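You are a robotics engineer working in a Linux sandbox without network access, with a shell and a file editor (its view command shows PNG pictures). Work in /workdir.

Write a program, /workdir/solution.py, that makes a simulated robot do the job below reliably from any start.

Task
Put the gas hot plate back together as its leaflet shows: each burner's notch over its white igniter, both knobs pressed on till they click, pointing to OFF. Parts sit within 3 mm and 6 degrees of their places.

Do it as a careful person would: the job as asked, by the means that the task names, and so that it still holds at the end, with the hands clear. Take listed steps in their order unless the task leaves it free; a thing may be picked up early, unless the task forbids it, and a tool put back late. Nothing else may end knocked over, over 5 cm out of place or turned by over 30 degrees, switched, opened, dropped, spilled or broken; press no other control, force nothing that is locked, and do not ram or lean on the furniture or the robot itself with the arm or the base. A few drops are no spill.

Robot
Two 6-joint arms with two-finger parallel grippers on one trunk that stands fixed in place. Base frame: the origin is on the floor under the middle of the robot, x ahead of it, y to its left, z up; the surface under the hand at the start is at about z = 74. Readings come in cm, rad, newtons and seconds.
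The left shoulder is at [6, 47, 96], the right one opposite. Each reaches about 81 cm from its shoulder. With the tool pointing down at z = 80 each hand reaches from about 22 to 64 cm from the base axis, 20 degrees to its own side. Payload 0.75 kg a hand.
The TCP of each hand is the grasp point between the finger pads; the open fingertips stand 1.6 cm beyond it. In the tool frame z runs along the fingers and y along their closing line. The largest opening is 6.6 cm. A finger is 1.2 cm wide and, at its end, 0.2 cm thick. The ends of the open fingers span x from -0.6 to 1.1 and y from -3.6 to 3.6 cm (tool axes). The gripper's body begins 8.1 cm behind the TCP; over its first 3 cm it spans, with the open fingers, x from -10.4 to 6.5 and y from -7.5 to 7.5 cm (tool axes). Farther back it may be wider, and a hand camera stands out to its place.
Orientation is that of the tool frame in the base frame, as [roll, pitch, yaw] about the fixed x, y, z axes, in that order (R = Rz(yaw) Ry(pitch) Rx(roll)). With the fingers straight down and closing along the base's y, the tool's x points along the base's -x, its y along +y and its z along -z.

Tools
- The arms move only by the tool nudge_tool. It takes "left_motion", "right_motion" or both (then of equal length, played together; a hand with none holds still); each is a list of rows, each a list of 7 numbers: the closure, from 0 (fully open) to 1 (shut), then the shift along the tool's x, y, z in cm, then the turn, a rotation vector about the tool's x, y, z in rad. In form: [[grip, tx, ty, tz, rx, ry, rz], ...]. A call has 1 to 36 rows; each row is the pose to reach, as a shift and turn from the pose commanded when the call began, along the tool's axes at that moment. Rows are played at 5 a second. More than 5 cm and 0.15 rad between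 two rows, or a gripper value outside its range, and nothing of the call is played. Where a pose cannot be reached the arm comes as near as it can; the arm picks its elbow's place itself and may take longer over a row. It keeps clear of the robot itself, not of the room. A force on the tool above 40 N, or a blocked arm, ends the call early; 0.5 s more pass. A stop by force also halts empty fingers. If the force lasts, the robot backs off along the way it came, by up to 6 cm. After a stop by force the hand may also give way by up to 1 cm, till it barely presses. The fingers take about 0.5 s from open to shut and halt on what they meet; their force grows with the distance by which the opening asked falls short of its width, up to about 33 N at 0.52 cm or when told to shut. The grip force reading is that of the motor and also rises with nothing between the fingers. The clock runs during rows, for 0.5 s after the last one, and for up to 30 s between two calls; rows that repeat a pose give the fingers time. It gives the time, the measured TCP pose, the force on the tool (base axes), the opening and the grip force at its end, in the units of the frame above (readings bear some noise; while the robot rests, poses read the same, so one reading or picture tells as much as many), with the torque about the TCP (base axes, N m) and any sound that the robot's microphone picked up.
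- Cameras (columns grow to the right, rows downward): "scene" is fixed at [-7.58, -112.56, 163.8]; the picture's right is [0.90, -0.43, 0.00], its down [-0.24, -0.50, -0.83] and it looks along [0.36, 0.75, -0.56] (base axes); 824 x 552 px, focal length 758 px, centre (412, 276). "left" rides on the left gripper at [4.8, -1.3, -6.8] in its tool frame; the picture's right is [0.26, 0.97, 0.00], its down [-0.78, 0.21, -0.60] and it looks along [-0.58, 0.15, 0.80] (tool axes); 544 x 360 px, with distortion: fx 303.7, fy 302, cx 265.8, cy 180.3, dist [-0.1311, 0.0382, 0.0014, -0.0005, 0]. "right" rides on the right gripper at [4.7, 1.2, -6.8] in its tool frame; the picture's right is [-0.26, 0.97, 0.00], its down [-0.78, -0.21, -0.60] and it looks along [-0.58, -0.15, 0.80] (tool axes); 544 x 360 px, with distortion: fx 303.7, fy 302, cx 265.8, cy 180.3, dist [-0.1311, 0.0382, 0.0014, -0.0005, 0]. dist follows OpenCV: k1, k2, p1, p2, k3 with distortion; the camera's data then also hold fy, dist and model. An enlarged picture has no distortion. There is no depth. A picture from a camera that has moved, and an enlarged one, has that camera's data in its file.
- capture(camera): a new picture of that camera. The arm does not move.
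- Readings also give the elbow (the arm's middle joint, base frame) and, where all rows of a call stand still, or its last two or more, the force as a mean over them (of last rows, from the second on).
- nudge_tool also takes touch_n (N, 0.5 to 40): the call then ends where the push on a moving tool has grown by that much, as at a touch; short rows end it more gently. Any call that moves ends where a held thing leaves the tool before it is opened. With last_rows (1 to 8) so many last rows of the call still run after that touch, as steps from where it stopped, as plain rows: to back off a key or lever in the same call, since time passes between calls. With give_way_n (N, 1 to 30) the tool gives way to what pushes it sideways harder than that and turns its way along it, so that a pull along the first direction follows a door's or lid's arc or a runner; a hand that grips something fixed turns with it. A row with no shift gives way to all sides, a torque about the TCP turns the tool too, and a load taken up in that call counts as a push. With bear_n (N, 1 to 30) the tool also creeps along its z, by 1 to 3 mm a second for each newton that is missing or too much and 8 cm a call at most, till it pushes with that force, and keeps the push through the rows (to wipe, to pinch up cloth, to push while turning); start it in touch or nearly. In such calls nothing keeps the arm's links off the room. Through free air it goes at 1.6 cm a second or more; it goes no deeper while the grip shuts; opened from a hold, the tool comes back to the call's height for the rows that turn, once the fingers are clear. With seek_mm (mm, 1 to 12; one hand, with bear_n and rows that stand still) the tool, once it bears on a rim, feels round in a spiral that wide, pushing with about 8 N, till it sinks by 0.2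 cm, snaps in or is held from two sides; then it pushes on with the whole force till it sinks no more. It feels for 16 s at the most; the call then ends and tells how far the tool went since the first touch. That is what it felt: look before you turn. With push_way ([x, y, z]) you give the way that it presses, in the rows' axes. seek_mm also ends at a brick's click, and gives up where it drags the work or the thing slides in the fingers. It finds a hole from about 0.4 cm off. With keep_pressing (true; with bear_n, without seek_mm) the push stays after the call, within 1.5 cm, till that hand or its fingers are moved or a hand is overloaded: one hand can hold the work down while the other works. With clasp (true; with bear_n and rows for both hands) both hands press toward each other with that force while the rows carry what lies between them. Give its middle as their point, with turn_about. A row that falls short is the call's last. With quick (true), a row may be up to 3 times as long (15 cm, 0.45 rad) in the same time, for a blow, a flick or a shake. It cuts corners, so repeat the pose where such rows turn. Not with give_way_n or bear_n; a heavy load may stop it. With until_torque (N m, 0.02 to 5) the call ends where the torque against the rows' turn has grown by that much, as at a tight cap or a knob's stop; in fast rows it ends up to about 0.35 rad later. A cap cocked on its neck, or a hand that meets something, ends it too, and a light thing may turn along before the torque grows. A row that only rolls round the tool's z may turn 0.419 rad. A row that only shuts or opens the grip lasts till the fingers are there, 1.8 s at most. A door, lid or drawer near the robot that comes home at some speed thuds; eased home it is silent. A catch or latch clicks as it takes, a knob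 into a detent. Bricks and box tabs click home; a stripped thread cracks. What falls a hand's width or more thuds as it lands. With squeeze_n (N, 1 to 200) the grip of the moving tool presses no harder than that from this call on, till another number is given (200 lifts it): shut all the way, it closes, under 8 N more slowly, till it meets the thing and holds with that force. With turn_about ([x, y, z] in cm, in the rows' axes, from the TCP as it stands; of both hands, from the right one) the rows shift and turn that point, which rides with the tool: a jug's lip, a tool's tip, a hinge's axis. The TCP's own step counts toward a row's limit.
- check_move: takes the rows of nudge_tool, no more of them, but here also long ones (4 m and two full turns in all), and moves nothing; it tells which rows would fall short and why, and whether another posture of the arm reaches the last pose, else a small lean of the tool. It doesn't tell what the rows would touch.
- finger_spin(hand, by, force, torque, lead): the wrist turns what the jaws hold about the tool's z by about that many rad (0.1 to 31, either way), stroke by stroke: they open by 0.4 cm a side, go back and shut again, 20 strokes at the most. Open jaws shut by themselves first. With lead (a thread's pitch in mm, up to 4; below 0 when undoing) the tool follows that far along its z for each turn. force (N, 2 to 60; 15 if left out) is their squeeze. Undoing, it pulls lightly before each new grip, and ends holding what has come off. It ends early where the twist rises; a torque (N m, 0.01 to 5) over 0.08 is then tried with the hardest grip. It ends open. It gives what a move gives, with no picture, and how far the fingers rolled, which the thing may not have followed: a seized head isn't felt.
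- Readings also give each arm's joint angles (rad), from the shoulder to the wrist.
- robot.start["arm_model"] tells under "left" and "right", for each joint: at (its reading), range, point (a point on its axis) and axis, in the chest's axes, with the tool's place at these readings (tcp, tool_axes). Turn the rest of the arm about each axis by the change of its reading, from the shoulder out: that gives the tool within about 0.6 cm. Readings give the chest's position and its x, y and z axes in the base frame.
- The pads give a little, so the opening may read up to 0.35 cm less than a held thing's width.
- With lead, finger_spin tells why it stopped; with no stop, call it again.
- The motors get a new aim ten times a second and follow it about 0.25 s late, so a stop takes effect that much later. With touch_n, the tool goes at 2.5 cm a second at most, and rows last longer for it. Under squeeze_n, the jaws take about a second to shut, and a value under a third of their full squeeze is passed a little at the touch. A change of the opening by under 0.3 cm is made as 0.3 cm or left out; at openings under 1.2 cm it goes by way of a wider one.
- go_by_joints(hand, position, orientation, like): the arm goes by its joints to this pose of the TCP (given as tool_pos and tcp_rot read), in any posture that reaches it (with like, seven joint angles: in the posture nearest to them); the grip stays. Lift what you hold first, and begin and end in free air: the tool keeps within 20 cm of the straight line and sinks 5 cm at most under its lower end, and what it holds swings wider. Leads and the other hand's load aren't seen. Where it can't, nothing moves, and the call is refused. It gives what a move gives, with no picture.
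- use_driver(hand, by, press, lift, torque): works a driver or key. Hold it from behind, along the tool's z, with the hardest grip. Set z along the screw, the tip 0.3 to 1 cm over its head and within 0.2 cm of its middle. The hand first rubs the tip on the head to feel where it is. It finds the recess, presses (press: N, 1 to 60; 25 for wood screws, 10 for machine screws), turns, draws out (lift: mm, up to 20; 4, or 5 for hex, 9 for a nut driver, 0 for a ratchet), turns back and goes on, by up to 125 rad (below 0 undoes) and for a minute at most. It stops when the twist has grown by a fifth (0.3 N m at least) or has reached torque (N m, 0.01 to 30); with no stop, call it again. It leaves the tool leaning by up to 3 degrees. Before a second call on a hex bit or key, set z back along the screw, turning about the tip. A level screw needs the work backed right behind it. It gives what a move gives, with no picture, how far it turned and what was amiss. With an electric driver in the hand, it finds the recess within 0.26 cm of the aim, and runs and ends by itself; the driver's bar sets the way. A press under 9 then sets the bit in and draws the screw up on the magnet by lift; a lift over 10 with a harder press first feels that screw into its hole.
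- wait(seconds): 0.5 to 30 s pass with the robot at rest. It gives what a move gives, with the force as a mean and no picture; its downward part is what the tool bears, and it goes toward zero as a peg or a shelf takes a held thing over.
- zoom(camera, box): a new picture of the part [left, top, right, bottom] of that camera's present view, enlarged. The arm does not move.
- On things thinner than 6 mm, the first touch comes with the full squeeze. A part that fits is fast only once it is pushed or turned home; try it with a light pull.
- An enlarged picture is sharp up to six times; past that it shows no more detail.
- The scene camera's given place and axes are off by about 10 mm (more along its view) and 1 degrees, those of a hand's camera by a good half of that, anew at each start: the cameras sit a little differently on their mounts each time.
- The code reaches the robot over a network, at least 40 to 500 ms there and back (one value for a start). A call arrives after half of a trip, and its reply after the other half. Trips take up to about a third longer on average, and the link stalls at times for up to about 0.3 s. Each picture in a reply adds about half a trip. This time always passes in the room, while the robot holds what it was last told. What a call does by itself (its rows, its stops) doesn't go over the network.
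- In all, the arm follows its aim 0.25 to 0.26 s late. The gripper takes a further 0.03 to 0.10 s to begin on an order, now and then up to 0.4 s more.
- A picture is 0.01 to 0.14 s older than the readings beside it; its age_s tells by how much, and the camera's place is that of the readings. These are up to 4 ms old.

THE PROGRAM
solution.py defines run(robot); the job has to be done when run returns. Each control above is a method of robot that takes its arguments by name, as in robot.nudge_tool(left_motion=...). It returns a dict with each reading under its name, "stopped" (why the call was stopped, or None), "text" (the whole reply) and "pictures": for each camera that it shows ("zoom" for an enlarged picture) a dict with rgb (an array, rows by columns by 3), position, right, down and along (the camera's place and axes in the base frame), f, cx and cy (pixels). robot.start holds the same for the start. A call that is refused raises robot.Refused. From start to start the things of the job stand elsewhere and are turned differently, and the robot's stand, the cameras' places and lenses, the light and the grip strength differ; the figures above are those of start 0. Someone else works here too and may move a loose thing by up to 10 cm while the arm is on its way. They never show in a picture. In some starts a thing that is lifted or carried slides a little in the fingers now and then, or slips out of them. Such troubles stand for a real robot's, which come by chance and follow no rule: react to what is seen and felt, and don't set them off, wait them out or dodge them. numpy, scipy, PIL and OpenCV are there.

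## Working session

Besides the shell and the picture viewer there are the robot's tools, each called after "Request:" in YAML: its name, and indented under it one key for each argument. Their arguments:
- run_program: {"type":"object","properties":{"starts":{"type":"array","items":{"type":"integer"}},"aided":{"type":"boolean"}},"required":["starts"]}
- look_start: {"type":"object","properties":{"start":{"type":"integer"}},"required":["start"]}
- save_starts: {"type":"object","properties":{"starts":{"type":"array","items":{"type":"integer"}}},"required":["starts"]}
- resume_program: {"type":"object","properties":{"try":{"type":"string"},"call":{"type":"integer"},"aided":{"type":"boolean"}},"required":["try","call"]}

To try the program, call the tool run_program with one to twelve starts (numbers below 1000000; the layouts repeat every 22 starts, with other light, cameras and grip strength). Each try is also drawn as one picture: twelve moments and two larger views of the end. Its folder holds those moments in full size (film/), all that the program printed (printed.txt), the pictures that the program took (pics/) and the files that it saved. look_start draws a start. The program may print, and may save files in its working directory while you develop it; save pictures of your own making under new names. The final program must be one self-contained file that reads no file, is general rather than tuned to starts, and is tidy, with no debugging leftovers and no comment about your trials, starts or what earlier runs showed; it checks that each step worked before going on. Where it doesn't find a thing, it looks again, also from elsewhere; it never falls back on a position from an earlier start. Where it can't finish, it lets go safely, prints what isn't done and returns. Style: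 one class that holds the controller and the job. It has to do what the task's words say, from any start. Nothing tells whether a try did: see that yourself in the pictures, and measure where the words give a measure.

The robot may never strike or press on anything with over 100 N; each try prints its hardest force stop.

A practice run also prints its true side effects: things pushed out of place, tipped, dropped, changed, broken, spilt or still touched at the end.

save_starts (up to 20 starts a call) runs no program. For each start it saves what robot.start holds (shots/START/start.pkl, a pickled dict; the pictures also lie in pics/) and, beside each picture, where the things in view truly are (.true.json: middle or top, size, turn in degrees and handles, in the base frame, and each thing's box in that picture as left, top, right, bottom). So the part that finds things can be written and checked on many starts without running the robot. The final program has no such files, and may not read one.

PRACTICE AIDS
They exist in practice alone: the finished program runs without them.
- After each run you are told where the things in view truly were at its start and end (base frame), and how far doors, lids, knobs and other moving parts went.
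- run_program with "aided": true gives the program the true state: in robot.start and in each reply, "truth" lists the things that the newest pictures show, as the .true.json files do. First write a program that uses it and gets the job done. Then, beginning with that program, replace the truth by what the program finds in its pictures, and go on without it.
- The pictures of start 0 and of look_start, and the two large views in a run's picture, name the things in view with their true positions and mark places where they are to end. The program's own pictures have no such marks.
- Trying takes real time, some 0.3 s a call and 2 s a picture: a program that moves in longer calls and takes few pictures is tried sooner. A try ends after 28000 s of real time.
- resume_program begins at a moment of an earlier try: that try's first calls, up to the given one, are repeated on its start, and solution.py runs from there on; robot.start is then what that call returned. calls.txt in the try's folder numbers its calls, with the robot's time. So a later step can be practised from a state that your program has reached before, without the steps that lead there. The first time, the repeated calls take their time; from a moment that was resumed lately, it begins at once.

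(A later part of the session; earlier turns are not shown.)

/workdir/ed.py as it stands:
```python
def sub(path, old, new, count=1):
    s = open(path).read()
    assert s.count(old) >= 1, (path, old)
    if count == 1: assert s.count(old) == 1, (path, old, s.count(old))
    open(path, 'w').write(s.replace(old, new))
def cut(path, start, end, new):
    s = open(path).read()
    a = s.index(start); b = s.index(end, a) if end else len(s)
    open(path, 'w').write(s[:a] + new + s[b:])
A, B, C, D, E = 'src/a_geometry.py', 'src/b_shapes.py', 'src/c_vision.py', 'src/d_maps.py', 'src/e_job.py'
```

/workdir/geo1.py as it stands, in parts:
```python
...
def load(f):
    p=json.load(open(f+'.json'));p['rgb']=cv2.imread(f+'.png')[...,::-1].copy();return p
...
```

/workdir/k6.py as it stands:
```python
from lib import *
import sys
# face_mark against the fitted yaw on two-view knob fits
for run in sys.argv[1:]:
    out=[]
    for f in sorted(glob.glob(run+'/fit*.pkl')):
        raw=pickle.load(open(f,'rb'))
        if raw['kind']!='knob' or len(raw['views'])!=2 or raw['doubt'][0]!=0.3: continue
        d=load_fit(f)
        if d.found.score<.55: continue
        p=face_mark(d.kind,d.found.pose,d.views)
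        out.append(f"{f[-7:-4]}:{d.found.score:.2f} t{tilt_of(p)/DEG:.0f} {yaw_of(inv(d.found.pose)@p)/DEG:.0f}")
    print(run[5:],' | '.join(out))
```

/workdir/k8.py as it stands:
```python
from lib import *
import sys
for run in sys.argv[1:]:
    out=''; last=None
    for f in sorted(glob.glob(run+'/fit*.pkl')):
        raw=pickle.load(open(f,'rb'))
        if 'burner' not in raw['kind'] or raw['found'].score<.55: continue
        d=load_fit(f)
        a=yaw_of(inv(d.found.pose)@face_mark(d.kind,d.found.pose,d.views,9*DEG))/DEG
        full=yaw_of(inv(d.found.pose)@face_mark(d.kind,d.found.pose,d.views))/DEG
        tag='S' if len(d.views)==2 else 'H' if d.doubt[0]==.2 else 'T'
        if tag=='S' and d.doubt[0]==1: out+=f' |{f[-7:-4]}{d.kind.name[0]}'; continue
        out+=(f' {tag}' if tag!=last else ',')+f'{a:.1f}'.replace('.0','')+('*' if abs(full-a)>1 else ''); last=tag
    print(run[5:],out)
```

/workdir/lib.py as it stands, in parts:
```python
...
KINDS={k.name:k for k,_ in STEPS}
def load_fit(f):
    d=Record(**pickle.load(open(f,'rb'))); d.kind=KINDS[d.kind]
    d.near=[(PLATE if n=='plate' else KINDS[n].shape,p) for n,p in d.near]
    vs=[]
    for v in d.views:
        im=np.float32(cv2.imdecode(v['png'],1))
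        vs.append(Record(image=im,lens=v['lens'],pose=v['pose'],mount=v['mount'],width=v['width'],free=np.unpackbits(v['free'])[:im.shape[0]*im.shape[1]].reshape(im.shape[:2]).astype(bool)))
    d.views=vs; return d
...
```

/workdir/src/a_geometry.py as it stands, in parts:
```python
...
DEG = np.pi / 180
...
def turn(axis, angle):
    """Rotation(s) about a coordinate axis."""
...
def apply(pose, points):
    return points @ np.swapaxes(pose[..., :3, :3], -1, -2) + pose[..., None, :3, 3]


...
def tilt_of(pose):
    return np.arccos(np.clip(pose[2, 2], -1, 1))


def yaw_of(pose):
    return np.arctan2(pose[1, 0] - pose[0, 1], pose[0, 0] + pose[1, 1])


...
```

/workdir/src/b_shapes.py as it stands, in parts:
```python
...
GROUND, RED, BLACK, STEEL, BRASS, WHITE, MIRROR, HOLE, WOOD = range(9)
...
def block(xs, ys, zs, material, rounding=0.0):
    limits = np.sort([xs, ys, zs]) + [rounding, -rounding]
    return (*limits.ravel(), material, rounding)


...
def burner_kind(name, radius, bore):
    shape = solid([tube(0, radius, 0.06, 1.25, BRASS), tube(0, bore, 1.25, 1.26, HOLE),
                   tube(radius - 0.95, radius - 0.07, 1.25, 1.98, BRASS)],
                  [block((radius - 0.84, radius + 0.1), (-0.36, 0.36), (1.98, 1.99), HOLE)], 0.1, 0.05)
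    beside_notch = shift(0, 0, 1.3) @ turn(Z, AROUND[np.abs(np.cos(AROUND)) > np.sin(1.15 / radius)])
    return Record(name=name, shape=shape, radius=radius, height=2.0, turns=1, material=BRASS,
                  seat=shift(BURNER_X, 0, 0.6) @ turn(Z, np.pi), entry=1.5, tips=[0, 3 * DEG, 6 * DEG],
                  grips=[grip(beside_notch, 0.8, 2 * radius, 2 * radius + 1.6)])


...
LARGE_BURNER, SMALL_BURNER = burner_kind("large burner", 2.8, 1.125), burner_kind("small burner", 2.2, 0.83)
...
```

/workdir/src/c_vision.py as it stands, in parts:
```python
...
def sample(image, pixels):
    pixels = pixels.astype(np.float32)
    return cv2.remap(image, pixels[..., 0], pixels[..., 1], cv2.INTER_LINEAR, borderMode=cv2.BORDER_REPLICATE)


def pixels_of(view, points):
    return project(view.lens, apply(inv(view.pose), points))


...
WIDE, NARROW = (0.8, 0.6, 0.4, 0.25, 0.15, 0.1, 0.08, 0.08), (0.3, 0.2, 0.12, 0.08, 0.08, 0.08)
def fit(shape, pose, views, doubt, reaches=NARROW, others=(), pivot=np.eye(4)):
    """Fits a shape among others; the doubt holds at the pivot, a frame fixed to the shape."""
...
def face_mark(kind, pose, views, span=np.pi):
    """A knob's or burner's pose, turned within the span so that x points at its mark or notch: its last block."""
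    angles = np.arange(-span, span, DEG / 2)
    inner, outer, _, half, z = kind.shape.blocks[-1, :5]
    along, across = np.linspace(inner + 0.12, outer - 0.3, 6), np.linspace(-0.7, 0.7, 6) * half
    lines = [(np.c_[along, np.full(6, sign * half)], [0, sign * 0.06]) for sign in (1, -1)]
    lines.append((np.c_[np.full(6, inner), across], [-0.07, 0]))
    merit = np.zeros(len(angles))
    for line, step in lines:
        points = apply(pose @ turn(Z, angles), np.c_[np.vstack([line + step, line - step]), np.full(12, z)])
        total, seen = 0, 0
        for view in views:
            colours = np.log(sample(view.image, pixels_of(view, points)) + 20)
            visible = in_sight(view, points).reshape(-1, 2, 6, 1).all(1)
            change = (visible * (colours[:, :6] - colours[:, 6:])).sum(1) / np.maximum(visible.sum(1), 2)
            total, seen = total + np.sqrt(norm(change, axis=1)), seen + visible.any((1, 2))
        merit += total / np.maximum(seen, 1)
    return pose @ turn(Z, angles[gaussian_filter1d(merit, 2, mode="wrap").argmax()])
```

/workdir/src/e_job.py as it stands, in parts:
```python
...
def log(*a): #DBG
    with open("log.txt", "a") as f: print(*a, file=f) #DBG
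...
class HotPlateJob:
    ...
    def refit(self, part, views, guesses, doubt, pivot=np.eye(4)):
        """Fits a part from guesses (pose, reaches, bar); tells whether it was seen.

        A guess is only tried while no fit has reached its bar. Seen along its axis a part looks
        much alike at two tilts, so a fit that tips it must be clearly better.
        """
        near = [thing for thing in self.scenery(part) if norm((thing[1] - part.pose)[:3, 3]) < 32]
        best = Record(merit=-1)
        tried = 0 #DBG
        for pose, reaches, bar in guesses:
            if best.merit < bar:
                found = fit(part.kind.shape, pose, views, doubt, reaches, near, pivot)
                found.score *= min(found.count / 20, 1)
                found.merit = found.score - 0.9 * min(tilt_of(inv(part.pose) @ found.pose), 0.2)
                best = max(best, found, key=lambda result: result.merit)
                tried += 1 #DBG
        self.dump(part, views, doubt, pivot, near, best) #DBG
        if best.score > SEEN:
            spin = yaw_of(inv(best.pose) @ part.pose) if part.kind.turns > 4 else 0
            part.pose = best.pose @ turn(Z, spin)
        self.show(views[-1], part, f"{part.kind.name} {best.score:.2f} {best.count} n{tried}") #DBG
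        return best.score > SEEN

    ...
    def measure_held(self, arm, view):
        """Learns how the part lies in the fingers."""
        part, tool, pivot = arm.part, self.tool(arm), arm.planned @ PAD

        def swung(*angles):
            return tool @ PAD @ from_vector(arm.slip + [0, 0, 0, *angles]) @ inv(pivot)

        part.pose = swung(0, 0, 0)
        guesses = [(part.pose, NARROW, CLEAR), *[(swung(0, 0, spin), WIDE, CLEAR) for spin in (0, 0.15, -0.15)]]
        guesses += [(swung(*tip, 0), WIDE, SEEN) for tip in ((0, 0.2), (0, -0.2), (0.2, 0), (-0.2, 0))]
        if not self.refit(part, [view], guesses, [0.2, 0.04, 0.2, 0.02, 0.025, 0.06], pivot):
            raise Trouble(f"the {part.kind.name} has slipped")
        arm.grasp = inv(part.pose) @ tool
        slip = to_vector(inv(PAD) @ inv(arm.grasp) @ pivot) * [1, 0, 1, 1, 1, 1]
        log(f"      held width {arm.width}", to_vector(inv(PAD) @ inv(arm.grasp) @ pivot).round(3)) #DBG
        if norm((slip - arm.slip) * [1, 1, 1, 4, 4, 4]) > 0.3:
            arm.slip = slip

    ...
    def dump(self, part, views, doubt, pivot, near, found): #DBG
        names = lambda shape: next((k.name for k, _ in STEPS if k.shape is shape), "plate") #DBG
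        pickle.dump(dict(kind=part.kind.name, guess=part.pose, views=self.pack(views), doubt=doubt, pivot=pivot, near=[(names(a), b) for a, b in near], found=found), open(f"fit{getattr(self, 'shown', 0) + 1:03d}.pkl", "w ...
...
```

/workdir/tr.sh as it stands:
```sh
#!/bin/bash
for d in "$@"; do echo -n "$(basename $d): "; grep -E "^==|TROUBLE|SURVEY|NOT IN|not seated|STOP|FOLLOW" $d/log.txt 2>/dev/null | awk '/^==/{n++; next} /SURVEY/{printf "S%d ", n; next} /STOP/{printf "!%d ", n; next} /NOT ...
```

View /workdir/v/a.png

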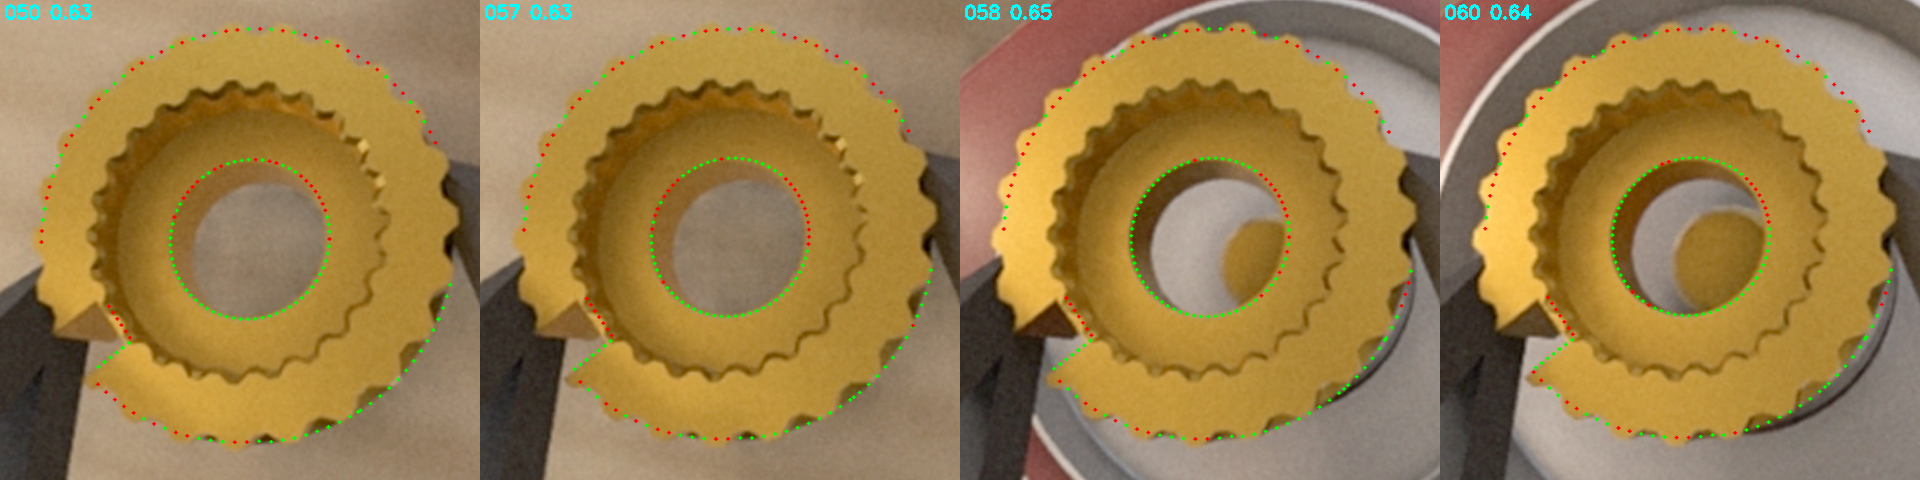

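```bash
cd /workdir; python - <<'EOF'
from ed import *
sub(C, "    merit = np.zeros(len(angles))\n", "    merit, lines_seen = 0, 0\n")
sub(C, """        merit += total / np.maximum(seen, 1)
    return pose @ turn(Z, angles[gaussian_filter1d(merit, 2, mode="wrap").argmax()])
""", """        merit, lines_seen = merit + total / np.maximum(seen, 1), lines_seen + (seen > 0)
    merit = gaussian_filter1d(merit / np.maximum(lines_seen, 2), 2, mode="wrap")
    return pose @ turn(Z, angles[merit.argmax()])
""")
EOF
cat > m3.py <<'EOF'
from lib import *
fits=[]
for run in sorted(glob.glob('runs/040_*')):
    for f in sorted(glob.glob(run+'/fit*.pkl'))[::2]:
        raw=pickle.load(open(f,'rb'))
        if 'burner' in raw['kind'] and raw['found'].score>.7: fits.append(load_fit(f))
for kind in (LARGE_BURNER,SMALL_BURNER):
    R=kind.radius; xs=np.arange(R-1.0,R-0.6,0.02); tot=0; ys=np.arange(.25,.5,.01); toty=0
    for d in fits:
        if d.kind is not kind: continue
        for v in d.views:
            P=np.stack(np.broadcast_arrays(xs[:,None],np.linspace(-.2,.2,5),1.98),-1); c=np.log(sample(v.image,pixels_of(v,apply(d.found.pose,P)))+20).mean(1)
            tot=tot+np.sqrt(norm(np.gradient(c,axis=0),axis=1))
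            for s in (1,-1):
                P=np.stack(np.broadcast_arrays(np.linspace(R-.6,R-.25,5),s*ys[:,None],1.98),-1); c=np.log(sample(v.image,pixels_of(v,apply(d.found.pose,P)))+20).mean(1)
                toty=toty+np.sqrt(norm(np.gradient(c,axis=0),axis=1))
    print(kind.name,R-xs[tot.argmax()],ys[toty.argmax()],tot.round())
EOF
python m3.py
```

```text
large burner 0.7799999999999998 0.3700000000000001 [18. 17. 15. 15. 18. 18. 19. 20. 22. 22. 22. 23. 23. 19. 16. 14. 11. 10. 10. 11.]
small burner 0.8199999999999998 0.3700000000000001 [19. 19. 19. 17. 15. 16. 17. 19. 20. 22. 21. 18. 16. 13. 12. 11. 10.  9.  8.  9.]
```

```bash
cd /workdir; python - <<'EOF'
from ed import *
sub(B, "block((radius - 0.84, radius + 0.1), (-0.36, 0.36), (1.98, 1.99), HOLE)", "block((radius - 0.79, radius + 0.1), (-0.37, 0.37), (1.98, 1.99), HOLE)")
EOF
sed -i 's/9\*DEG/12*DEG/' k8.py; python k8.py runs/035_* runs/040_*; python k6.py runs/025_start{2,9,20} runs/035_* runs/040_*
```

```text
035_start1  |056l S-0.5 T0.5,0,0 H0 |062l S-0.5 T0,0,0 H-0.5,-1,-1,-1,-1,-1 T-0.5 |074s S-1 T-0.5,-0.5 H-0.5,-0.5,0,0 T0
035_start11  |050l S-0.5 T-0.5,-0.5 H0,0,0,0,0 T0 |060s S0 T0,0,0 H0.5 |066s S0 T0.5,0.5,0 H0.5,0,0.5,0.5,0.5 T0.5
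035_start13  |045l S-0.5 T0,0 H0,0,0,0,0,0 T-0.5 |057s S0 T-0.5,-0.5,-0.5 H0 |063s S0.5 T0,0,0 H0.5,0.5,0,0 T0.5
035_start6  |049l S0.5 T0,0.5,0.5 H0 |055l S0.5 T0,0,0 H-0.5,0,-0.5,-0.5 T0 |065s S-0.5 T0,0,0 H0,0,0 T0
035_start7  |061l S0 T-0.5,0,0 H0 |067l S-1 T0,0,0 H0,0,0 T0.5 |076s S-0.5 T0.5,0,0 H0,0,0,0 T1
035_start9  |043l S-0.5 |047l,-0.5 T-0.5,-0.5 H0.5 |052l S0 T-0.5,-0.5,0 H0,-0.5,0 T0 |061s S0 T-0.5,-0.5 H-0.5*,0*,-0.5*,-0.5*,-0.5* T0
040_start11  |055l S0 T0,0,0 H0,0,0,0 T0 |065s S0 T0,0,0 H0.5 |071s S-0.5 T0.5,0,0 |077s S-0.5 T-0.5,-0.5,-0.5 H-1,-1,-1,-1 T0.5 |091l S0.5 |093s,-0.5
040_start14  |041l S0 T0,0 H0*,-1.5,-1.5,-2 T-1 |050s S0 T0,0,0 H-1,-1,-1,-1 T0 |064l S0 |066s,-0.5
040_start20  |046l S-0.5 T-0.5,0 H-5 |052l S0.5 T-0.5,0,0 H0.5,-5.5,-5.5,0 T-0.5 |062s S0 T-1.5,-1,-0.5 H-0.5*,-1,-0.5 T-0.5 |075l S-1 |077s,-0.5
040_start23  |046l S-0.5 T0,0 H0 |051l S0 T-0.5,0 H0*,0,0,0,0 T-0.5 |061s S-0.5 T-0.5,-0.5 H0,0.5,0.5,0.5,0.5 T0 |075l S-1 |077s,-1
040_start6  |041l S0.5 T0,0,0,0 H0,0.5,0,0,4 |053l S0 T0,0 H-0.5,-0.5,-0.5,-0.5,-0.5 T0 |063s S-0.5 T0,0,0 H0,-0.5,1 T0 |076l S0.5 |078s,-0.5
040_start9  |055l S-0.5 T-0.5,-0.5 H-0.5* |060l S0 T-0.5,0 H0,-0.5*,0,0 T0 |069s S0 T-0.5,-0.5 H-0.5*,0*,-0.5 T0 |081l S0.5 |083s,0.5
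025_start2 002:0.97 t0 -2 | 013:0.88 t31 2
025_start9 002:0.83 t28 -3 | 021:0.62 t44 -127
025_start20 002:0.88 t0 -1 | 013:0.90 t0 -1
035_start1 002:0.98 t0 -0 | 007:0.99 t0 -1 | 011:0.86 t0 -1 | 022:0.99 t0 -0
035_start11 002:0.87 t32 1 | 013:0.86 t32 1 | 023:0.97 t0 1
035_start13 002:0.87 t27 0 | 013:1.00 t0 1
035_start6 002:0.79 t29 1 | 012:0.99 t0 2 | 018:0.97 t0 0
035_start7 002:0.96 t0 -1 | 013:0.99 t0 -1 | 026:0.82 t32 3 | 032:0.98 t0 -1
035_start9 002:0.76 t28 -5 | 011:0.81 t30 0 | 017:1.00 t0 -1
040_start11 002:0.82 t31 1 | 008:0.93 t0 1 | 016:0.72 t32 3 | 022:0.99 t0 -1
040_start14 002:1.00 t0 0 | 011:0.93 t0 -0
040_start20 002:0.80 t0 0 | 010:0.93 t0 -1
040_start23 002:0.90 t0 -1 | 008:1.00 t0 -1 | 018:0.99 t0 0
040_start6 002:0.84 t28 0 | 011:0.92 t0 1
040_start9 002:0.88 t30 -3 | 008:0.85 t0 2 | 017:0.77 t30 0 | 025:1.00 t0 -0
```

```bash
cd /workdir; python - <<'EOF'
from ed import *
cut(E, "        best = Record(merit=-1)\n        tried = 0 #DBG", "        self.dump(part, views, doubt", '''
        def better(best, pose, reaches):
            found = fit(part.kind.shape, pose, views, doubt, reaches, near, pivot)
            found.score *= min(found.count / 20, 1)
            found.merit = found.score - 0.9 * min(tilt_of(inv(part.pose) @ found.pose), 0.2)
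            return found if found.merit > best.merit else best

        best = Record(merit=-1)
        tried = 0 #DBG
        for pose, reaches, bar in guesses:
            if best.merit < bar:
                best = better(best, pose, reaches)
                tried += 1 #DBG
        if part.kind.turns == 1:
            best = better(best, face_mark(part.kind, best.pose, views, 12 * DEG), NARROW)
''')
sub(E, """        if not self.refit(part, [view], guesses, [0.2, 0.04, 0.2, 0.02, 0.025, 0.06], pivot):
""", """        doubt = np.array([0.2, 0.04, 0.2, 0.02, 0.025, 0.06])
        if not any(self.refit(part, [view], guesses, scale * doubt, pivot) for scale in (1, 3)):
""")
EOF
cat > k9.py <<'EOF'
from lib import *
import sys
for run in sys.argv[1:]:
    out=[]
    for f in sorted(glob.glob(run+'/fit*.pkl')):
        raw=pickle.load(open(f,'rb'))
        if KINDS[raw['kind']].turns!=1 or raw['found'].score<.5 or len(raw['views'])!=1: continue
        d=load_fit(f)
        p=face_mark(d.kind,d.found.pose,d.views,12*DEG); a=yaw_of(inv(d.found.pose)@p)/DEG
        if abs(a)>1.6:
            r0=fit(d.kind.shape,d.found.pose,d.views,d.doubt,NARROW,d.near,d.pivot)
            r=fit(d.kind.shape,p,d.views,d.doubt,NARROW,d.near,d.pivot)
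            b=yaw_of(inv(d.found.pose)@r.pose)/DEG
            if abs(b)>1.4: out.append(f"{f[-7:-4]}{d.kind.name[0]}{'H' if d.doubt[0]==.2 else ''}:{r0.score:.2f}{'<<' if r.score>r0.score else '>'}{r.score:.2f} {b:.0f}")
    print(run[5:],' | '.join(out))
EOF
python k9.py runs/035_* runs/040_*
```

```text
035_start1 
035_start11 011k:0.77<<1.00 10
035_start13 018kH:0.93<<0.99 2 | 019kH:0.96<<0.99 2 | 021k:0.92<<0.94 2
035_start6 016kH:0.55<<0.58 2
035_start7 030kH:0.67<<0.67 2
035_start9 003k:0.94>0.92 -2
040_start11 
040_start14 048lH:0.92>0.91 -2
040_start20 050lH:0.96>0.94 -5 | 058lH:0.92>0.90 -6 | 059lH:0.89>0.89 -6
040_start23 
040_start6 051lH:0.69<<0.77 4
040_start9 
```

```bash
cd /workdir; python - <<'EOF'
from ed import *
sub(E, "        def better(best, pose, reaches):", "        def better(best, pose, reaches, margin=0.0):")
sub(E, "return found if found.merit > best.merit else best", "return found if found.merit > best.merit + margin else best")
sub(E, "face_mark(part.kind, best.pose, views, 12 * DEG), NARROW)", "face_mark(part.kind, best.pose, views, 12 * DEG), NARROW, 0.03)")
EOF
cat src/*.py > solution.py; python -c "import solution"
```

```text
(no output)
```

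Request:
run_program:
  starts: [3,8,10,12,15,16,17,19,21,36]

```text
start 3: the program ran to its end; ended at 2368 s after 698 calls; force stops 0; side effects: none; picture: runs/041_start3/film.png
truly, at the start (base frame, cm): gas hot plate middle [61.0, -0.9, 79.1], turned -90.0 degrees; drip pan middle [44.1, 35.0, 75.9], turned 140.0 degrees; large burner middle [38.4, 18.4, 76.2], turned 49.0 degrees; large burner cap middle [42.8, 9.2, 75.8], turned -90.0 degrees; burner grate middle [65.6, 31.9, 77.3], turned -14.0 degrees; drip pan middle [45.5, -35.4, 75.9], turned 21.0 degrees; small burner middle [40.1, -21.5, 76.2], turned -157.0 degrees; small burner cap middle [39.8, -12.5, 75.8], turned -114.0 degrees; burner grate middle [67.1, -28.8, 76.7], turned 90.0 degrees; burner knob middle [35.9, -5.3, 76.0], turned 110.0 degrees; burner knob middle [42.7, -5.3, 76.5], turned -20.0 degrees; hot plate board middle [54.7, -0.9, 74.6], turned -90.0 degrees
truly, at the end (base frame, cm): gas hot plate middle [61.0, -0.9, 79.1], turned -90.0 degrees; drip pan middle [63.0, 8.6, 81.5], turned -6.0 degrees; large burner middle [63.0, 8.6, 82.4], turned -90.0 degrees; large burner cap middle [63.0, 8.6, 83.4], turned -136.0 degrees; burner grate middle [63.0, 8.6, 82.9], turned 0.0 degrees; drip pan middle [63.0, -10.5, 81.5], turned -91.0 degrees; small burner middle [63.0, -10.5, 82.4], turned -91.0 degrees; small burner cap middle [63.0, -10.5, 83.4], turned -54.0 degrees; burner grate middle [63.0, -10.4, 82.9], turned 89.0 degrees; burner knob middle [51.9, -10.4, 82.4], turned -90.0 degrees; burner knob middle [52.0, 8.6, 82.4], turned -89.0 degrees
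Trying again: the left arm stopped: stopped in row 8 (left hand): the held thing left the tool; the commanded pose is now the measured one.
The hot plate is together.

start 8: the program ran to its end; ended at 2244 s after 654 calls; force stops 0; side effects: none; picture: runs/041_start8/film.png
truly, at the start (base frame, cm): gas hot plate middle [53.7, -7.1, 79.1], turned -90.0 degrees; drip pan middle [38.2, 31.3, 75.9], turned -76.0 degrees; large burner middle [32.8, 12.2, 76.2], turned 99.0 degrees; large burner cap middle [35.5, 3.0, 75.8], turned -90.0 degrees; burner grate middle [56.1, 23.9, 77.3], turned -90.0 degrees; drip pan middle [34.8, -44.1, 75.9], turned -180.0 degrees; small burner middle [42.3, -34.1, 76.2], turned 101.0 degrees; small burner cap middle [31.4, -26.9, 75.8], turned -111.0 degrees; burner grate middle [56.9, -47.2, 76.7], turned -17.0 degrees; burner knob middle [44.3, 18.7, 76.5], turned 88.0 degrees; burner knob middle [32.8, -12.8, 76.5], turned -179.0 degrees; hot plate board middle [47.4, -7.0, 74.6], turned -90.0 degrees
truly, at the end (base frame, cm): gas hot plate middle [53.8, -7.1, 79.1], turned -90.0 degrees; drip pan middle [55.8, 2.5, 81.5], turned 87.0 degrees; large burner middle [55.9, 2.4, 82.4], turned -91.0 degrees; large burner cap middle [55.8, 2.4, 83.4], turned -150.0 degrees; burner grate middle [55.8, 2.4, 82.9], turned -90.0 degrees; drip pan middle [55.8, -16.5, 81.5], turned 70.0 degrees; small burner middle [55.7, -16.5, 82.4], turned -90.0 degrees; small burner cap middle [55.7, -16.5, 83.4], turned 69.0 degrees; burner grate middle [55.7, -16.5, 82.9], turned 90.0 degrees; burner knob middle [44.7, 2.5, 82.4], turned -91.0 degrees; burner knob middle [44.6, -16.5, 82.4], turned -90.0 degrees
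The hot plate is together.

start 10: the program ran to its end; ended at 2485 s after 733 calls; force stops 0; side effects: none; picture: runs/041_start10/film.png
truly, at the start (base frame, cm): gas hot plate middle [56.8, 3.0, 79.1], turned -90.0 degrees; drip pan middle [36.4, 40.8, 75.9], turned 169.0 degrees; large burner middle [45.6, 28.9, 76.2], turned -75.0 degrees; large burner cap middle [35.9, 11.3, 75.8], turned 20.0 degrees; burner grate middle [61.9, 39.6, 77.3], turned -84.0 degrees; drip pan middle [36.0, -32.1, 75.9], turned -118.0 degrees; small burner middle [56.6, -22.1, 76.2], turned -75.0 degrees; small burner cap middle [34.0, -3.8, 75.8], turned 60.0 degrees; burner grate middle [62.0, -36.7, 76.7], turned -19.0 degrees; burner knob middle [35.5, 3.9, 76.5], turned 84.0 degrees; burner knob middle [31.6, -16.7, 76.0], turned -125.0 degrees; hot plate board middle [50.5, 3.0, 74.6], turned -90.0 degrees
truly, at the end (base frame, cm): gas hot plate middle [56.8, 3.0, 79.1], turned -90.0 degrees; drip pan middle [58.9, 12.4, 81.5], turned -43.0 degrees; large burner middle [58.9, 12.5, 82.4], turned -90.0 degrees; large burner cap middle [58.8, 12.5, 83.4], turned -71.0 degrees; burner grate middle [58.7, 12.5, 82.9], turned -90.0 degrees; drip pan middle [58.9, -6.4, 81.5], turned 84.0 degrees; small burner middle [58.9, -6.5, 82.4], turned -91.0 degrees; small burner cap middle [58.8, -6.4, 83.4], turned -33.0 degrees; burner grate middle [58.9, -6.4, 82.9], turned 90.0 degrees; burner knob middle [47.7, 12.5, 82.4], turned -92.0 degrees; burner knob middle [47.7, -6.5, 82.4], turned -90.0 degrees
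Trying again: the knob does not go into its place.
Trying again: the right arm stopped: stopped in row 9 (right hand): the held thing left the tool; the commanded pose is now the measured one.
The hot plate is together.

start 12: the program ran to its end; ended at 2147 s after 660 calls; force stops 0; side effects: none; picture: runs/041_start12/film.png
truly, at the start (base frame, cm): gas hot plate middle [52.8, -8.3, 79.1], turned -89.0 degrees; drip pan middle [33.3, 32.0, 75.9], turned 46.0 degrees; large burner middle [34.2, 13.4, 76.2], turned 171.0 degrees; large burner cap middle [31.8, 0.2, 75.8], turned 86.0 degrees; burner grate middle [54.5, 28.2, 77.3], turned 98.0 degrees; drip pan middle [33.2, -44.1, 75.9], turned 150.0 degrees; small burner middle [30.5, -27.6, 76.2], turned -131.0 degrees; small burner cap middle [34.8, -20.2, 75.8], turned -89.0 degrees; burner grate middle [57.1, -36.8, 77.3], turned -91.0 degrees; burner knob middle [49.1, 14.7, 76.5], turned 83.0 degrees; burner knob middle [32.5, -9.2, 76.5], turned -65.0 degrees; hot plate board middle [46.5, -8.5, 74.6], turned -89.0 degrees
truly, at the end (base frame, cm): gas hot plate middle [52.8, -8.3, 79.1], turned -89.0 degrees; drip pan middle [54.5, 1.3, 81.5], turned -142.0 degrees; large burner middle [54.5, 1.2, 82.4], turned -89.0 degrees; large burner cap middle [54.6, 1.1, 83.4], turned 145.0 degrees; burner grate middle [54.6, 1.2, 82.9], turned -179.0 degrees; drip pan middle [55.0, -17.6, 81.5], turned 52.0 degrees; small burner middle [55.1, -17.7, 82.4], turned -88.0 degrees; small burner cap middle [55.0, -17.7, 83.4], turned -42.0 degrees; burner grate middle [55.0, -17.6, 82.9], turned 1.0 degrees; burner knob middle [43.9, -18.0, 82.4], turned -89.0 degrees;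 burner knob middle [43.5, 1.0, 82.4], turned -88.0 degrees
Trying again: the knob is no longer where it lay.
The hot plate is together.

start 15: the program ran to its end; ended at 2427 s after 749 calls; force stops 0; side effects: none; picture: runs/041_start15/film.png
truly, at the start (base frame, cm): gas hot plate middle [56.3, -3.3, 79.1], turned -91.0 degrees; drip pan middle [36.9, 29.1, 75.9], turned -15.0 degrees; large burner middle [38.3, 14.7, 76.2], turned -93.0 degrees; large burner cap middle [38.2, 7.1, 75.8], turned -91.0 degrees; burner grate middle [60.2, 37.7, 76.7], turned 125.0 degrees; drip pan middle [35.3, -41.6, 75.9], turned 169.0 degrees; small burner middle [41.7, -30.7, 76.2], turned 4.0 degrees; small burner cap middle [33.1, -10.8, 75.8], turned 145.0 degrees; burner grate middle [53.2, -43.4, 76.7], turned -171.0 degrees; burner knob middle [40.7, -0.6, 76.5], turned -43.0 degrees; burner knob middle [31.3, 3.1, 76.0], turned -172.0 degrees; hot plate board middle [50.0, -3.1, 74.6], turned -91.0 degrees
truly, at the end (base frame, cm): gas hot plate middle [56.3, -3.3, 79.1], turned -91.0 degrees; drip pan middle [58.5, 6.1, 81.5], turned 150.0 degrees; large burner middle [58.5, 6.1, 82.4], turned -92.0 degrees; large burner cap middle [58.5, 6.0, 83.4], turned -170.0 degrees; burner grate middle [58.5, 6.1, 82.9], turned 179.0 degrees; drip pan middle [58.0, -12.9, 81.5], turned -18.0 degrees; small burner middle [58.1, -12.8, 82.4], turned -91.0 degrees; small burner cap middle [58.0, -12.8, 83.4], turned -141.0 degrees; burner grate middle [58.2, -12.8, 82.9], turned -1.0 degrees; burner knob middle [47.0, -12.6, 82.4], turned -91.0 degrees; burner knob middle [47.4, 6.4, 82.4], turned -90.0 degrees
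The hot plate is together.

start 16: the program ran to its end; ended at 2513 s after 717 calls; force stops 12, the hardest at 40 N; side effects: none; picture: runs/041_start16/film.png
truly, at the start (base frame, cm): gas hot plate middle [56.5, -4.4, 79.1], turned -89.0 degrees; drip pan middle [37.6, 31.8, 75.9], turned 8.0 degrees; large burner middle [38.0, 14.4, 76.2], turned -129.0 degrees; large burner cap middle [38.1, 5.4, 75.8], turned -89.0 degrees; burner grate middle [61.2, 27.8, 77.3], turned 98.0 degrees; drip pan middle [35.9, -43.8, 75.9], turned -64.0 degrees; small burner middle [55.8, -29.8, 76.2], turned 30.0 degrees; small burner cap middle [38.1, -23.4, 75.8], turned -17.0 degrees; burner grate middle [61.3, -43.5, 76.7], turned -5.0 degrees; burner knob middle [36.8, -1.8, 76.5], turned 31.0 degrees; burner knob middle [36.2, -15.6, 76.5], turned 20.0 degrees; hot plate board middle [50.2, -4.5, 74.6], turned -89.0 degrees
truly, at the end (base frame, cm): gas hot plate middle [56.5, -4.4, 79.1], turned -89.0 degrees; drip pan middle [58.3, 5.2, 81.5], turned 175.0 degrees; large burner middle [58.3, 5.1, 82.4], turned -90.0 degrees; large burner cap middle [58.3, 5.2, 83.4], turned -134.0 degrees; burner grate middle [63.8, 3.9, 82.0], turned 92.0 degrees; drip pan middle [58.5, -13.9, 81.5], turned 153.0 degrees; small burner middle [58.6, -14.0, 82.4], turned -88.0 degrees; small burner cap middle [58.6, -14.0, 83.4], turned 164.0 degrees; burner grate middle [61.3, -43.5, 76.7], turned -5.0 degrees; burner knob middle [47.3, 5.0, 82.4], turned -89.0 degrees; burner knob middle [47.5, -14.0, 82.4], turned -82.0 degrees
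A knob has clicked on for good, but could not be seen to point to OFF.
Trying again: the left arm stopped: stopped in row 7 (left hand): the held thing left the tool; the commanded pose is now the measured one.
Trying again: the left arm stopped: stopped in row 29 (left hand): the held thing left the tool; the commanded pose is now the measured one.
Trying again: the left arm is blocked.
Trying again: the grate cannot be brought to its place.
Trying again: the grate cannot be brought to its place.
Trying again: the grate cannot be brought to its place.
Trying again: the grate cannot be brought to its place.
Trying again: the grate cannot be brought to its place.
Trying again: the grate cannot be brought to its place.
Trying again: the grate cannot be brought to its place.
Not done: grate, grate

start 17: the program ran to its end; ended at 2596 s after 796 calls; force stops 13, the hardest at 40 N; side effects: none; picture: runs/041_start17/film.png
truly, at the start (base frame, cm): gas hot plate middle [56.2, 8.6, 79.1], turned -91.0 degrees; drip pan middle [40.1, 46.8, 75.9], turned 64.0 degrees; large burner middle [35.5, 28.6, 76.2], turned -108.0 degrees; large burner cap middle [40.0, 20.5, 75.8], turned -173.0 degrees; burner grate middle [59.3, 49.2, 76.7], turned 135.0 degrees; drip pan middle [42.5, -24.4, 75.9], turned -174.0 degrees; small burner middle [33.4, -10.1, 76.2], turned 150.0 degrees; small burner cap middle [37.8, -2.6, 75.8], turned -91.0 degrees; burner grate middle [58.0, -22.4, 77.3], turned -91.0 degrees; burner knob middle [31.2, 13.4, 76.0], turned 47.0 degrees; burner knob middle [32.7, 4.5, 76.5], turned 131.0 degrees; hot plate board middle [49.9, 8.7, 74.6], turned -91.0 degrees
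truly, at the end (base frame, cm): gas hot plate middle [56.3, 8.5, 79.1], turned -91.0 degrees; drip pan middle [58.5, 17.9, 81.5], turned 164.0 degrees; large burner middle [58.5, 18.0, 82.4], turned -90.0 degrees; large burner cap middle [58.4, 18.1, 83.4], turned 135.0 degrees; burner grate middle [58.5, 17.9, 82.9], turned 89.0 degrees; drip pan middle [58.1, -1.0, 81.5], turned 98.0 degrees; small burner middle [58.2, -1.0, 82.4], turned -90.0 degrees; small burner cap middle [58.1, -1.0, 83.4], turned -65.0 degrees; burner grate middle [58.1, -0.9, 82.9], turned -91.0 degrees; burner knob middle [47.3, 18.2, 82.4], turned -90.0 degrees; burner knob middle [47.1, -0.8, 82.4], turned -91.0 degrees
Trying again: the knob does not go into its place.
Trying again: the left arm stopped: stopped in row 8 (left hand): the held thing left the tool; the commanded pose is now the measured one.
Trying again: the right arm is blocked.
The hot plate is together.

start 19: the program ran to its end; ended at 2767 s after 886 calls; force stops 0; side effects: none; picture: runs/041_start19/film.png
truly, at the start (base frame, cm): gas hot plate middle [51.8, 8.0, 79.1], turned -90.0 degrees; drip pan middle [31.6, 41.4, 75.9], turned -8.0 degrees; large burner middle [34.9, 28.2, 76.2], turned -121.0 degrees; large burner cap middle [34.5, 13.7, 75.8], turned 96.0 degrees; burner grate middle [51.0, 43.9, 77.3], turned 92.0 degrees; drip pan middle [36.9, -29.2, 75.9], turned -64.0 degrees; small burner middle [28.5, -11.1, 76.2], turned 77.0 degrees; small burner cap middle [34.1, 0.6, 75.8], turned 33.0 degrees; burner grate middle [56.3, -31.6, 76.7], turned -76.0 degrees; burner knob middle [26.7, 0.5, 76.0], turned -166.0 degrees; burner knob middle [52.0, 31.1, 76.5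], turned -153.0 degrees; hot plate board middle [45.5, 8.0, 74.6], turned -90.0 degrees
truly, at the end (base frame, cm): gas hot plate middle [51.8, 8.0, 79.1], turned -90.0 degrees; drip pan middle [53.8, 17.4, 81.5], turned 101.0 degrees; large burner middle [53.8, 17.5, 82.4], turned -90.0 degrees; large burner cap middle [53.8, 17.5, 83.4], turned 66.0 degrees; burner grate middle [51.0, 43.9, 77.3], turned 92.0 degrees; drip pan middle [53.9, -1.6, 81.5], turned 127.0 degrees; small burner middle [53.8, -1.4, 82.4], turned -86.0 degrees; small burner cap middle [54.0, -1.2, 84.0], turned -8.0 degrees; burner grate middle [56.3, -31.6, 76.7], turned -76.0 degrees; burner knob middle [42.7, -1.5, 82.4], turned -89.0 degrees
Trying again: the right arm stopped: stopped in row 30 (right hand): the held thing left the tool; the commanded pose is now the measured one.
Not done: small cap, grate, grate

start 21: the program ran to its end; ended at 2455 s after 752 calls; force stops 0; side effects: none; picture: runs/041_start21/film.png
truly, at the start (base frame, cm): gas hot plate middle [57.8, 5.7, 79.1], turned -92.0 degrees; drip pan middle [45.1, 44.1, 75.9], turned 101.0 degrees; large burner middle [35.0, 30.9, 76.2], turned -131.0 degrees; large burner cap middle [34.5, 15.3, 75.8], turned 4.0 degrees; burner grate middle [60.3, 34.6, 77.3], turned -2.0 degrees; drip pan middle [40.6, -29.7, 75.9], turned -42.0 degrees; small burner middle [39.0, -12.7, 76.2], turned -52.0 degrees; small burner cap middle [37.9, -5.4, 75.8], turned 3.0 degrees; burner grate middle [59.1, -23.9, 77.3], turned -2.0 degrees; burner knob middle [35.6, 8.4, 76.5], turned -125.0 degrees; burner knob middle [48.3, -17.7, 76.5], turned 91.0 degrees; hot plate board middle [51.5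, 5.9, 74.6], turned -92.0 degrees
truly, at the end (base frame, cm): gas hot plate middle [57.9, 5.7, 79.1], turned -92.0 degrees; drip pan middle [60.1, 15.1, 81.5], turned -130.0 degrees; large burner middle [60.2, 15.1, 82.4], turned -92.0 degrees; large burner cap middle [60.2, 15.0, 83.4], turned -101.0 degrees; burner grate middle [60.1, 15.1, 82.9], turned -2.0 degrees; drip pan middle [59.5, -3.8, 81.5], turned -139.0 degrees; small burner middle [59.6, -3.8, 82.4], turned -93.0 degrees; small burner cap middle [59.6, -3.8, 83.4], turned 46.0 degrees; burner grate middle [59.5, -3.8, 82.9], turned -2.0 degrees; burner knob middle [49.1, 15.5, 82.4], turned -92.0 degrees; burner knob middle [48.5, -3.5, 82.4], turned -92.0 degrees
Trying again: the right arm stopped: stopped in row 8 (right hand): the held thing left the tool; the commanded pose is now the measured one.
Trying again: the right arm stopped: stopped in row 4 (right hand): the held thing left the tool; the commanded pose is now the measured one.
The hot plate is together.

start 36: the program ran to its end; ended at 2272 s after 735 calls; force stops 0; side effects: none; picture: runs/041_start36/film.png
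truly, at the start (base frame, cm): gas hot plate middle [57.6, -13.9, 79.1], turned -91.0 degrees; drip pan middle [38.6, 25.5, 75.9], turned 95.0 degrees; large burner middle [35.0, 6.9, 76.2], turned -71.0 degrees; large burner cap middle [39.5, -3.6, 75.8], turned -91.0 degrees; burner grate middle [60.2, 22.7, 77.3], turned -12.0 degrees; drip pan middle [40.5, -53.7, 75.9], turned -148.0 degrees; small burner middle [36.6, -37.2, 76.2], turned -145.0 degrees; small burner cap middle [40.7, -23.4, 75.8], turned 147.0 degrees; burner grate middle [59.8, -48.6, 77.3], turned 55.0 degrees; burner knob middle [35.6, -12.0, 76.5], turned -138.0 degrees; burner knob middle [44.3, -41.9, 76.5], turned 74.0 degrees; hot plate board middle [51.3, -13.8, 74.6], turned -91.0 degrees
truly, at the end (base frame, cm): gas hot plate middle [57.6, -13.9, 79.1], turned -91.0 degrees; drip pan middle [59.7, -4.5, 81.5], turned -180.0 degrees; large burner middle [59.8, -4.4, 82.4], turned -91.0 degrees; large burner cap middle [59.7, -4.4, 83.4], turned -62.0 degrees; burner grate middle [59.8, -4.4, 82.9], turned 89.0 degrees; drip pan middle [59.4, -23.5, 81.5], turned 106.0 degrees; small burner middle [59.4, -23.4, 82.4], turned -91.0 degrees; small burner cap middle [59.5, -23.5, 83.4], turned 174.0 degrees; burner grate middle [59.5, -23.4, 82.9], turned 179.0 degrees; burner knob middle [48.4, -23.3, 82.4], turned -91.0 degrees
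Trying again: the grate cannot be put down as it is held.
Trying again: the grate cannot be put down as it is held.
Trying again: the grate cannot be put down as it is held.
Trying again: the grate cannot be put down as it is held.
Trying again: the grate cannot be put down as it is held.
The hot plate is together.
```

```bash
cd /workdir; cp -r src src_041; ./tr.sh runs/041_*; cat > lg.sh <<'EOF'
#!/bin/bash
# lg.sh run step [exclude] [lines]: compact log of the n-th step (1-based)
awk -v s=$2 '/^==/{n++} n==s' runs/$1/log.txt | grep -v "${3:-plate view}" | sed 's/ err \[.*//; s/; the commanded pose is now the measured one//; s/(the readings are from after the stop)//; s/the force on the tool passed its limit at//; s/\[ */[/g' | awk '{$1=$1};1' | cut -c1-130 | sed -n "${4:-1,400}p" | paste -sd'|'
EOF
./lg.sh 041_start16 2 "plate 0" | cut -c1-4500
```

```text
041_start10: S0 r2 N2 N2 [2 knob does not go into its place] !14 [14 right arm stopped: stopped in row 9 (rig] S14 
041_start12: S0 r1 [2 knob is no longer where it lay] S2 r2 
041_start15: S0 r1 r1 r2 r5 
041_start16: S0 r1 r2 !5 [5 left arm stopped: stopped in row 7 (left] S5 !13 [13 left arm stopped: stopped in row 29 (lef] S13 !13 !13 !13 !13 !13 !13 !13 !13 !13 !13 !13 !13 [13 left arm is blocked] [13 grate cannot be brought to its place] [13 grate cannot be brought to its place] [13 grate cannot be brought to its place] [13 grate cannot be brought to its place] [13 grate cannot be brought to its place] [13 grate cannot be brought to its place] [13 grate cannot be brought to its place] 
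041_start17: S0 N1 !1 N1 [1 knob does not go into its place] N2 r5 !11 [11 left arm stopped: stopped in row 8 (left] S11 !16 !16 !16 !16 !16 !16 !16 !16 !16 !16 !16 !16 [16 right arm is blocked] 
041_start19: S0 r2 !12 [12 right arm stopped: stopped in row 30 (ri] S12 S12 S12 r12 r12 r12 r12 r12 r12 r12 r12 
041_start21: S0 r2 S4 !4 [4 right arm stopped: stopped in row 8 (rig] r5 !14 [14 right arm stopped: stopped in row 4 (rig] S14 
041_start3: S0 r1 !3 [3 left arm stopped: stopped in row 8 (left] S3 
041_start36: S0 [13 grate cannot be put down as it is held] [13 grate cannot be put down as it is held] [13 grate cannot be put down as it is held] [13 grate cannot be put down as it is held] [13 grate cannot be put down as it is held] S13 
041_start8: S0 S13 
== knob -9.5 778.9|[fit15] knob 0.99 154 n1 [36.63 -15.14 75.16] tilt 0.5 yaw 110.5|[fit16] knob 0.99 158 n1 [36.62 -15.13 75.15] tilt 0.0 yaw 110.7|plan cost 1.2 right w1.2 lean 10 None [inf inf 1.2 inf]|[fit17] knob 0.98 97 n1 [36.67 -15.11 75.21] tilt 0.0 yaw 110.4|[fit18] knob 0.99 101 n1 [36.65 -15.09 75.23] tilt 0.1 yaw 110.4|settle 0 miss 0.34 h 0.33|[fit19] knob 0.98 104 n1 [36.63 -15.11 75.26] tilt 0.1 yaw 110.3|settle 1 miss 0.08 h 0.08|lower 0.13 [-0.1 0.1 0.27] [1.8, 3.6, 5.3]|lower -0.07 [-0.07 0.1 0.01] [2.5, 3.1, 5.7]|at grasp [0.118 -0.026 0.011 0.001 -0. -0.003]|width 1.06|[fit20] knob 0.98 58 n1 [36.83 -15.16 78.54] tilt 0.5 yaw 110.2|held width 1.06 [-0.127 -0.009 0.007 0.004 -0.003 0. ]|place tip 0 [0.75 0.67 1.32 -0.23 1.06 -2.31]|[fit21] knob 0.64 39 n4 [47.72 -13.33 85.54] tilt 0.9 yaw -1.9|held width 1.06 [-0.281 -0.012 -0.017 0.012 -0.006 0.055]|[fit22] knob 0.68 42 n4 [48.04 -13.19 83.3 ] tilt 0.3 yaw 0.8|held width 1.06 [-0.246 -0.008 -0.018 0.01 -0.006 0.052]|settle 0 miss 0.22 h 0.30|[fit23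] knob 0.57 37 n8 [47.91 -13.37 83.04] tilt 0.7 yaw -4.0|held width 1.06 [-0.223 -0.027 -0.126 0.002 0.001 0.14 ]|settle 1 miss 0.18 h 0.01|[fit24] knob 0.62 40 n4 [48.07 -13.43 83.18] tilt 0.2 yaw 2.4|held width 1.06 [-0.203 -0.01 -0.211 0.006 0.002 0.12 ]|settle 2 miss 0.19 h 0.16|[fit25] knob 0.58 38 n4 [47.94 -13.4 83.02] tilt 0.2 yaw 0.7|held width 1.06 [-0.219 -0.006 -0.181 0.004 0. 0.129]|settle 3 miss 0.04 h -0.01|lower 0.09 [-0.11 0.08 0.54] [2.5, 2.9, 10.7]|lower -0.34 [-0.1 0.09 0.51] [-1.9, -1.2, 16.6]|heard: snap|lower -0.73 [-0.12 0.1 0.43] [-5.2, -4.0, 19.5]|lower -0.73 [-0.12 0.1 0.43] [-5.4, -3.3, 19.7]|[fit26] knob 0.82 85 n3 [47.91 -13.31 80.99] tilt 0.7 yaw 7.6|seat error [-0.01 0.02 -0.05] tilt 0.7 yaw 6.6|not seated yet
```

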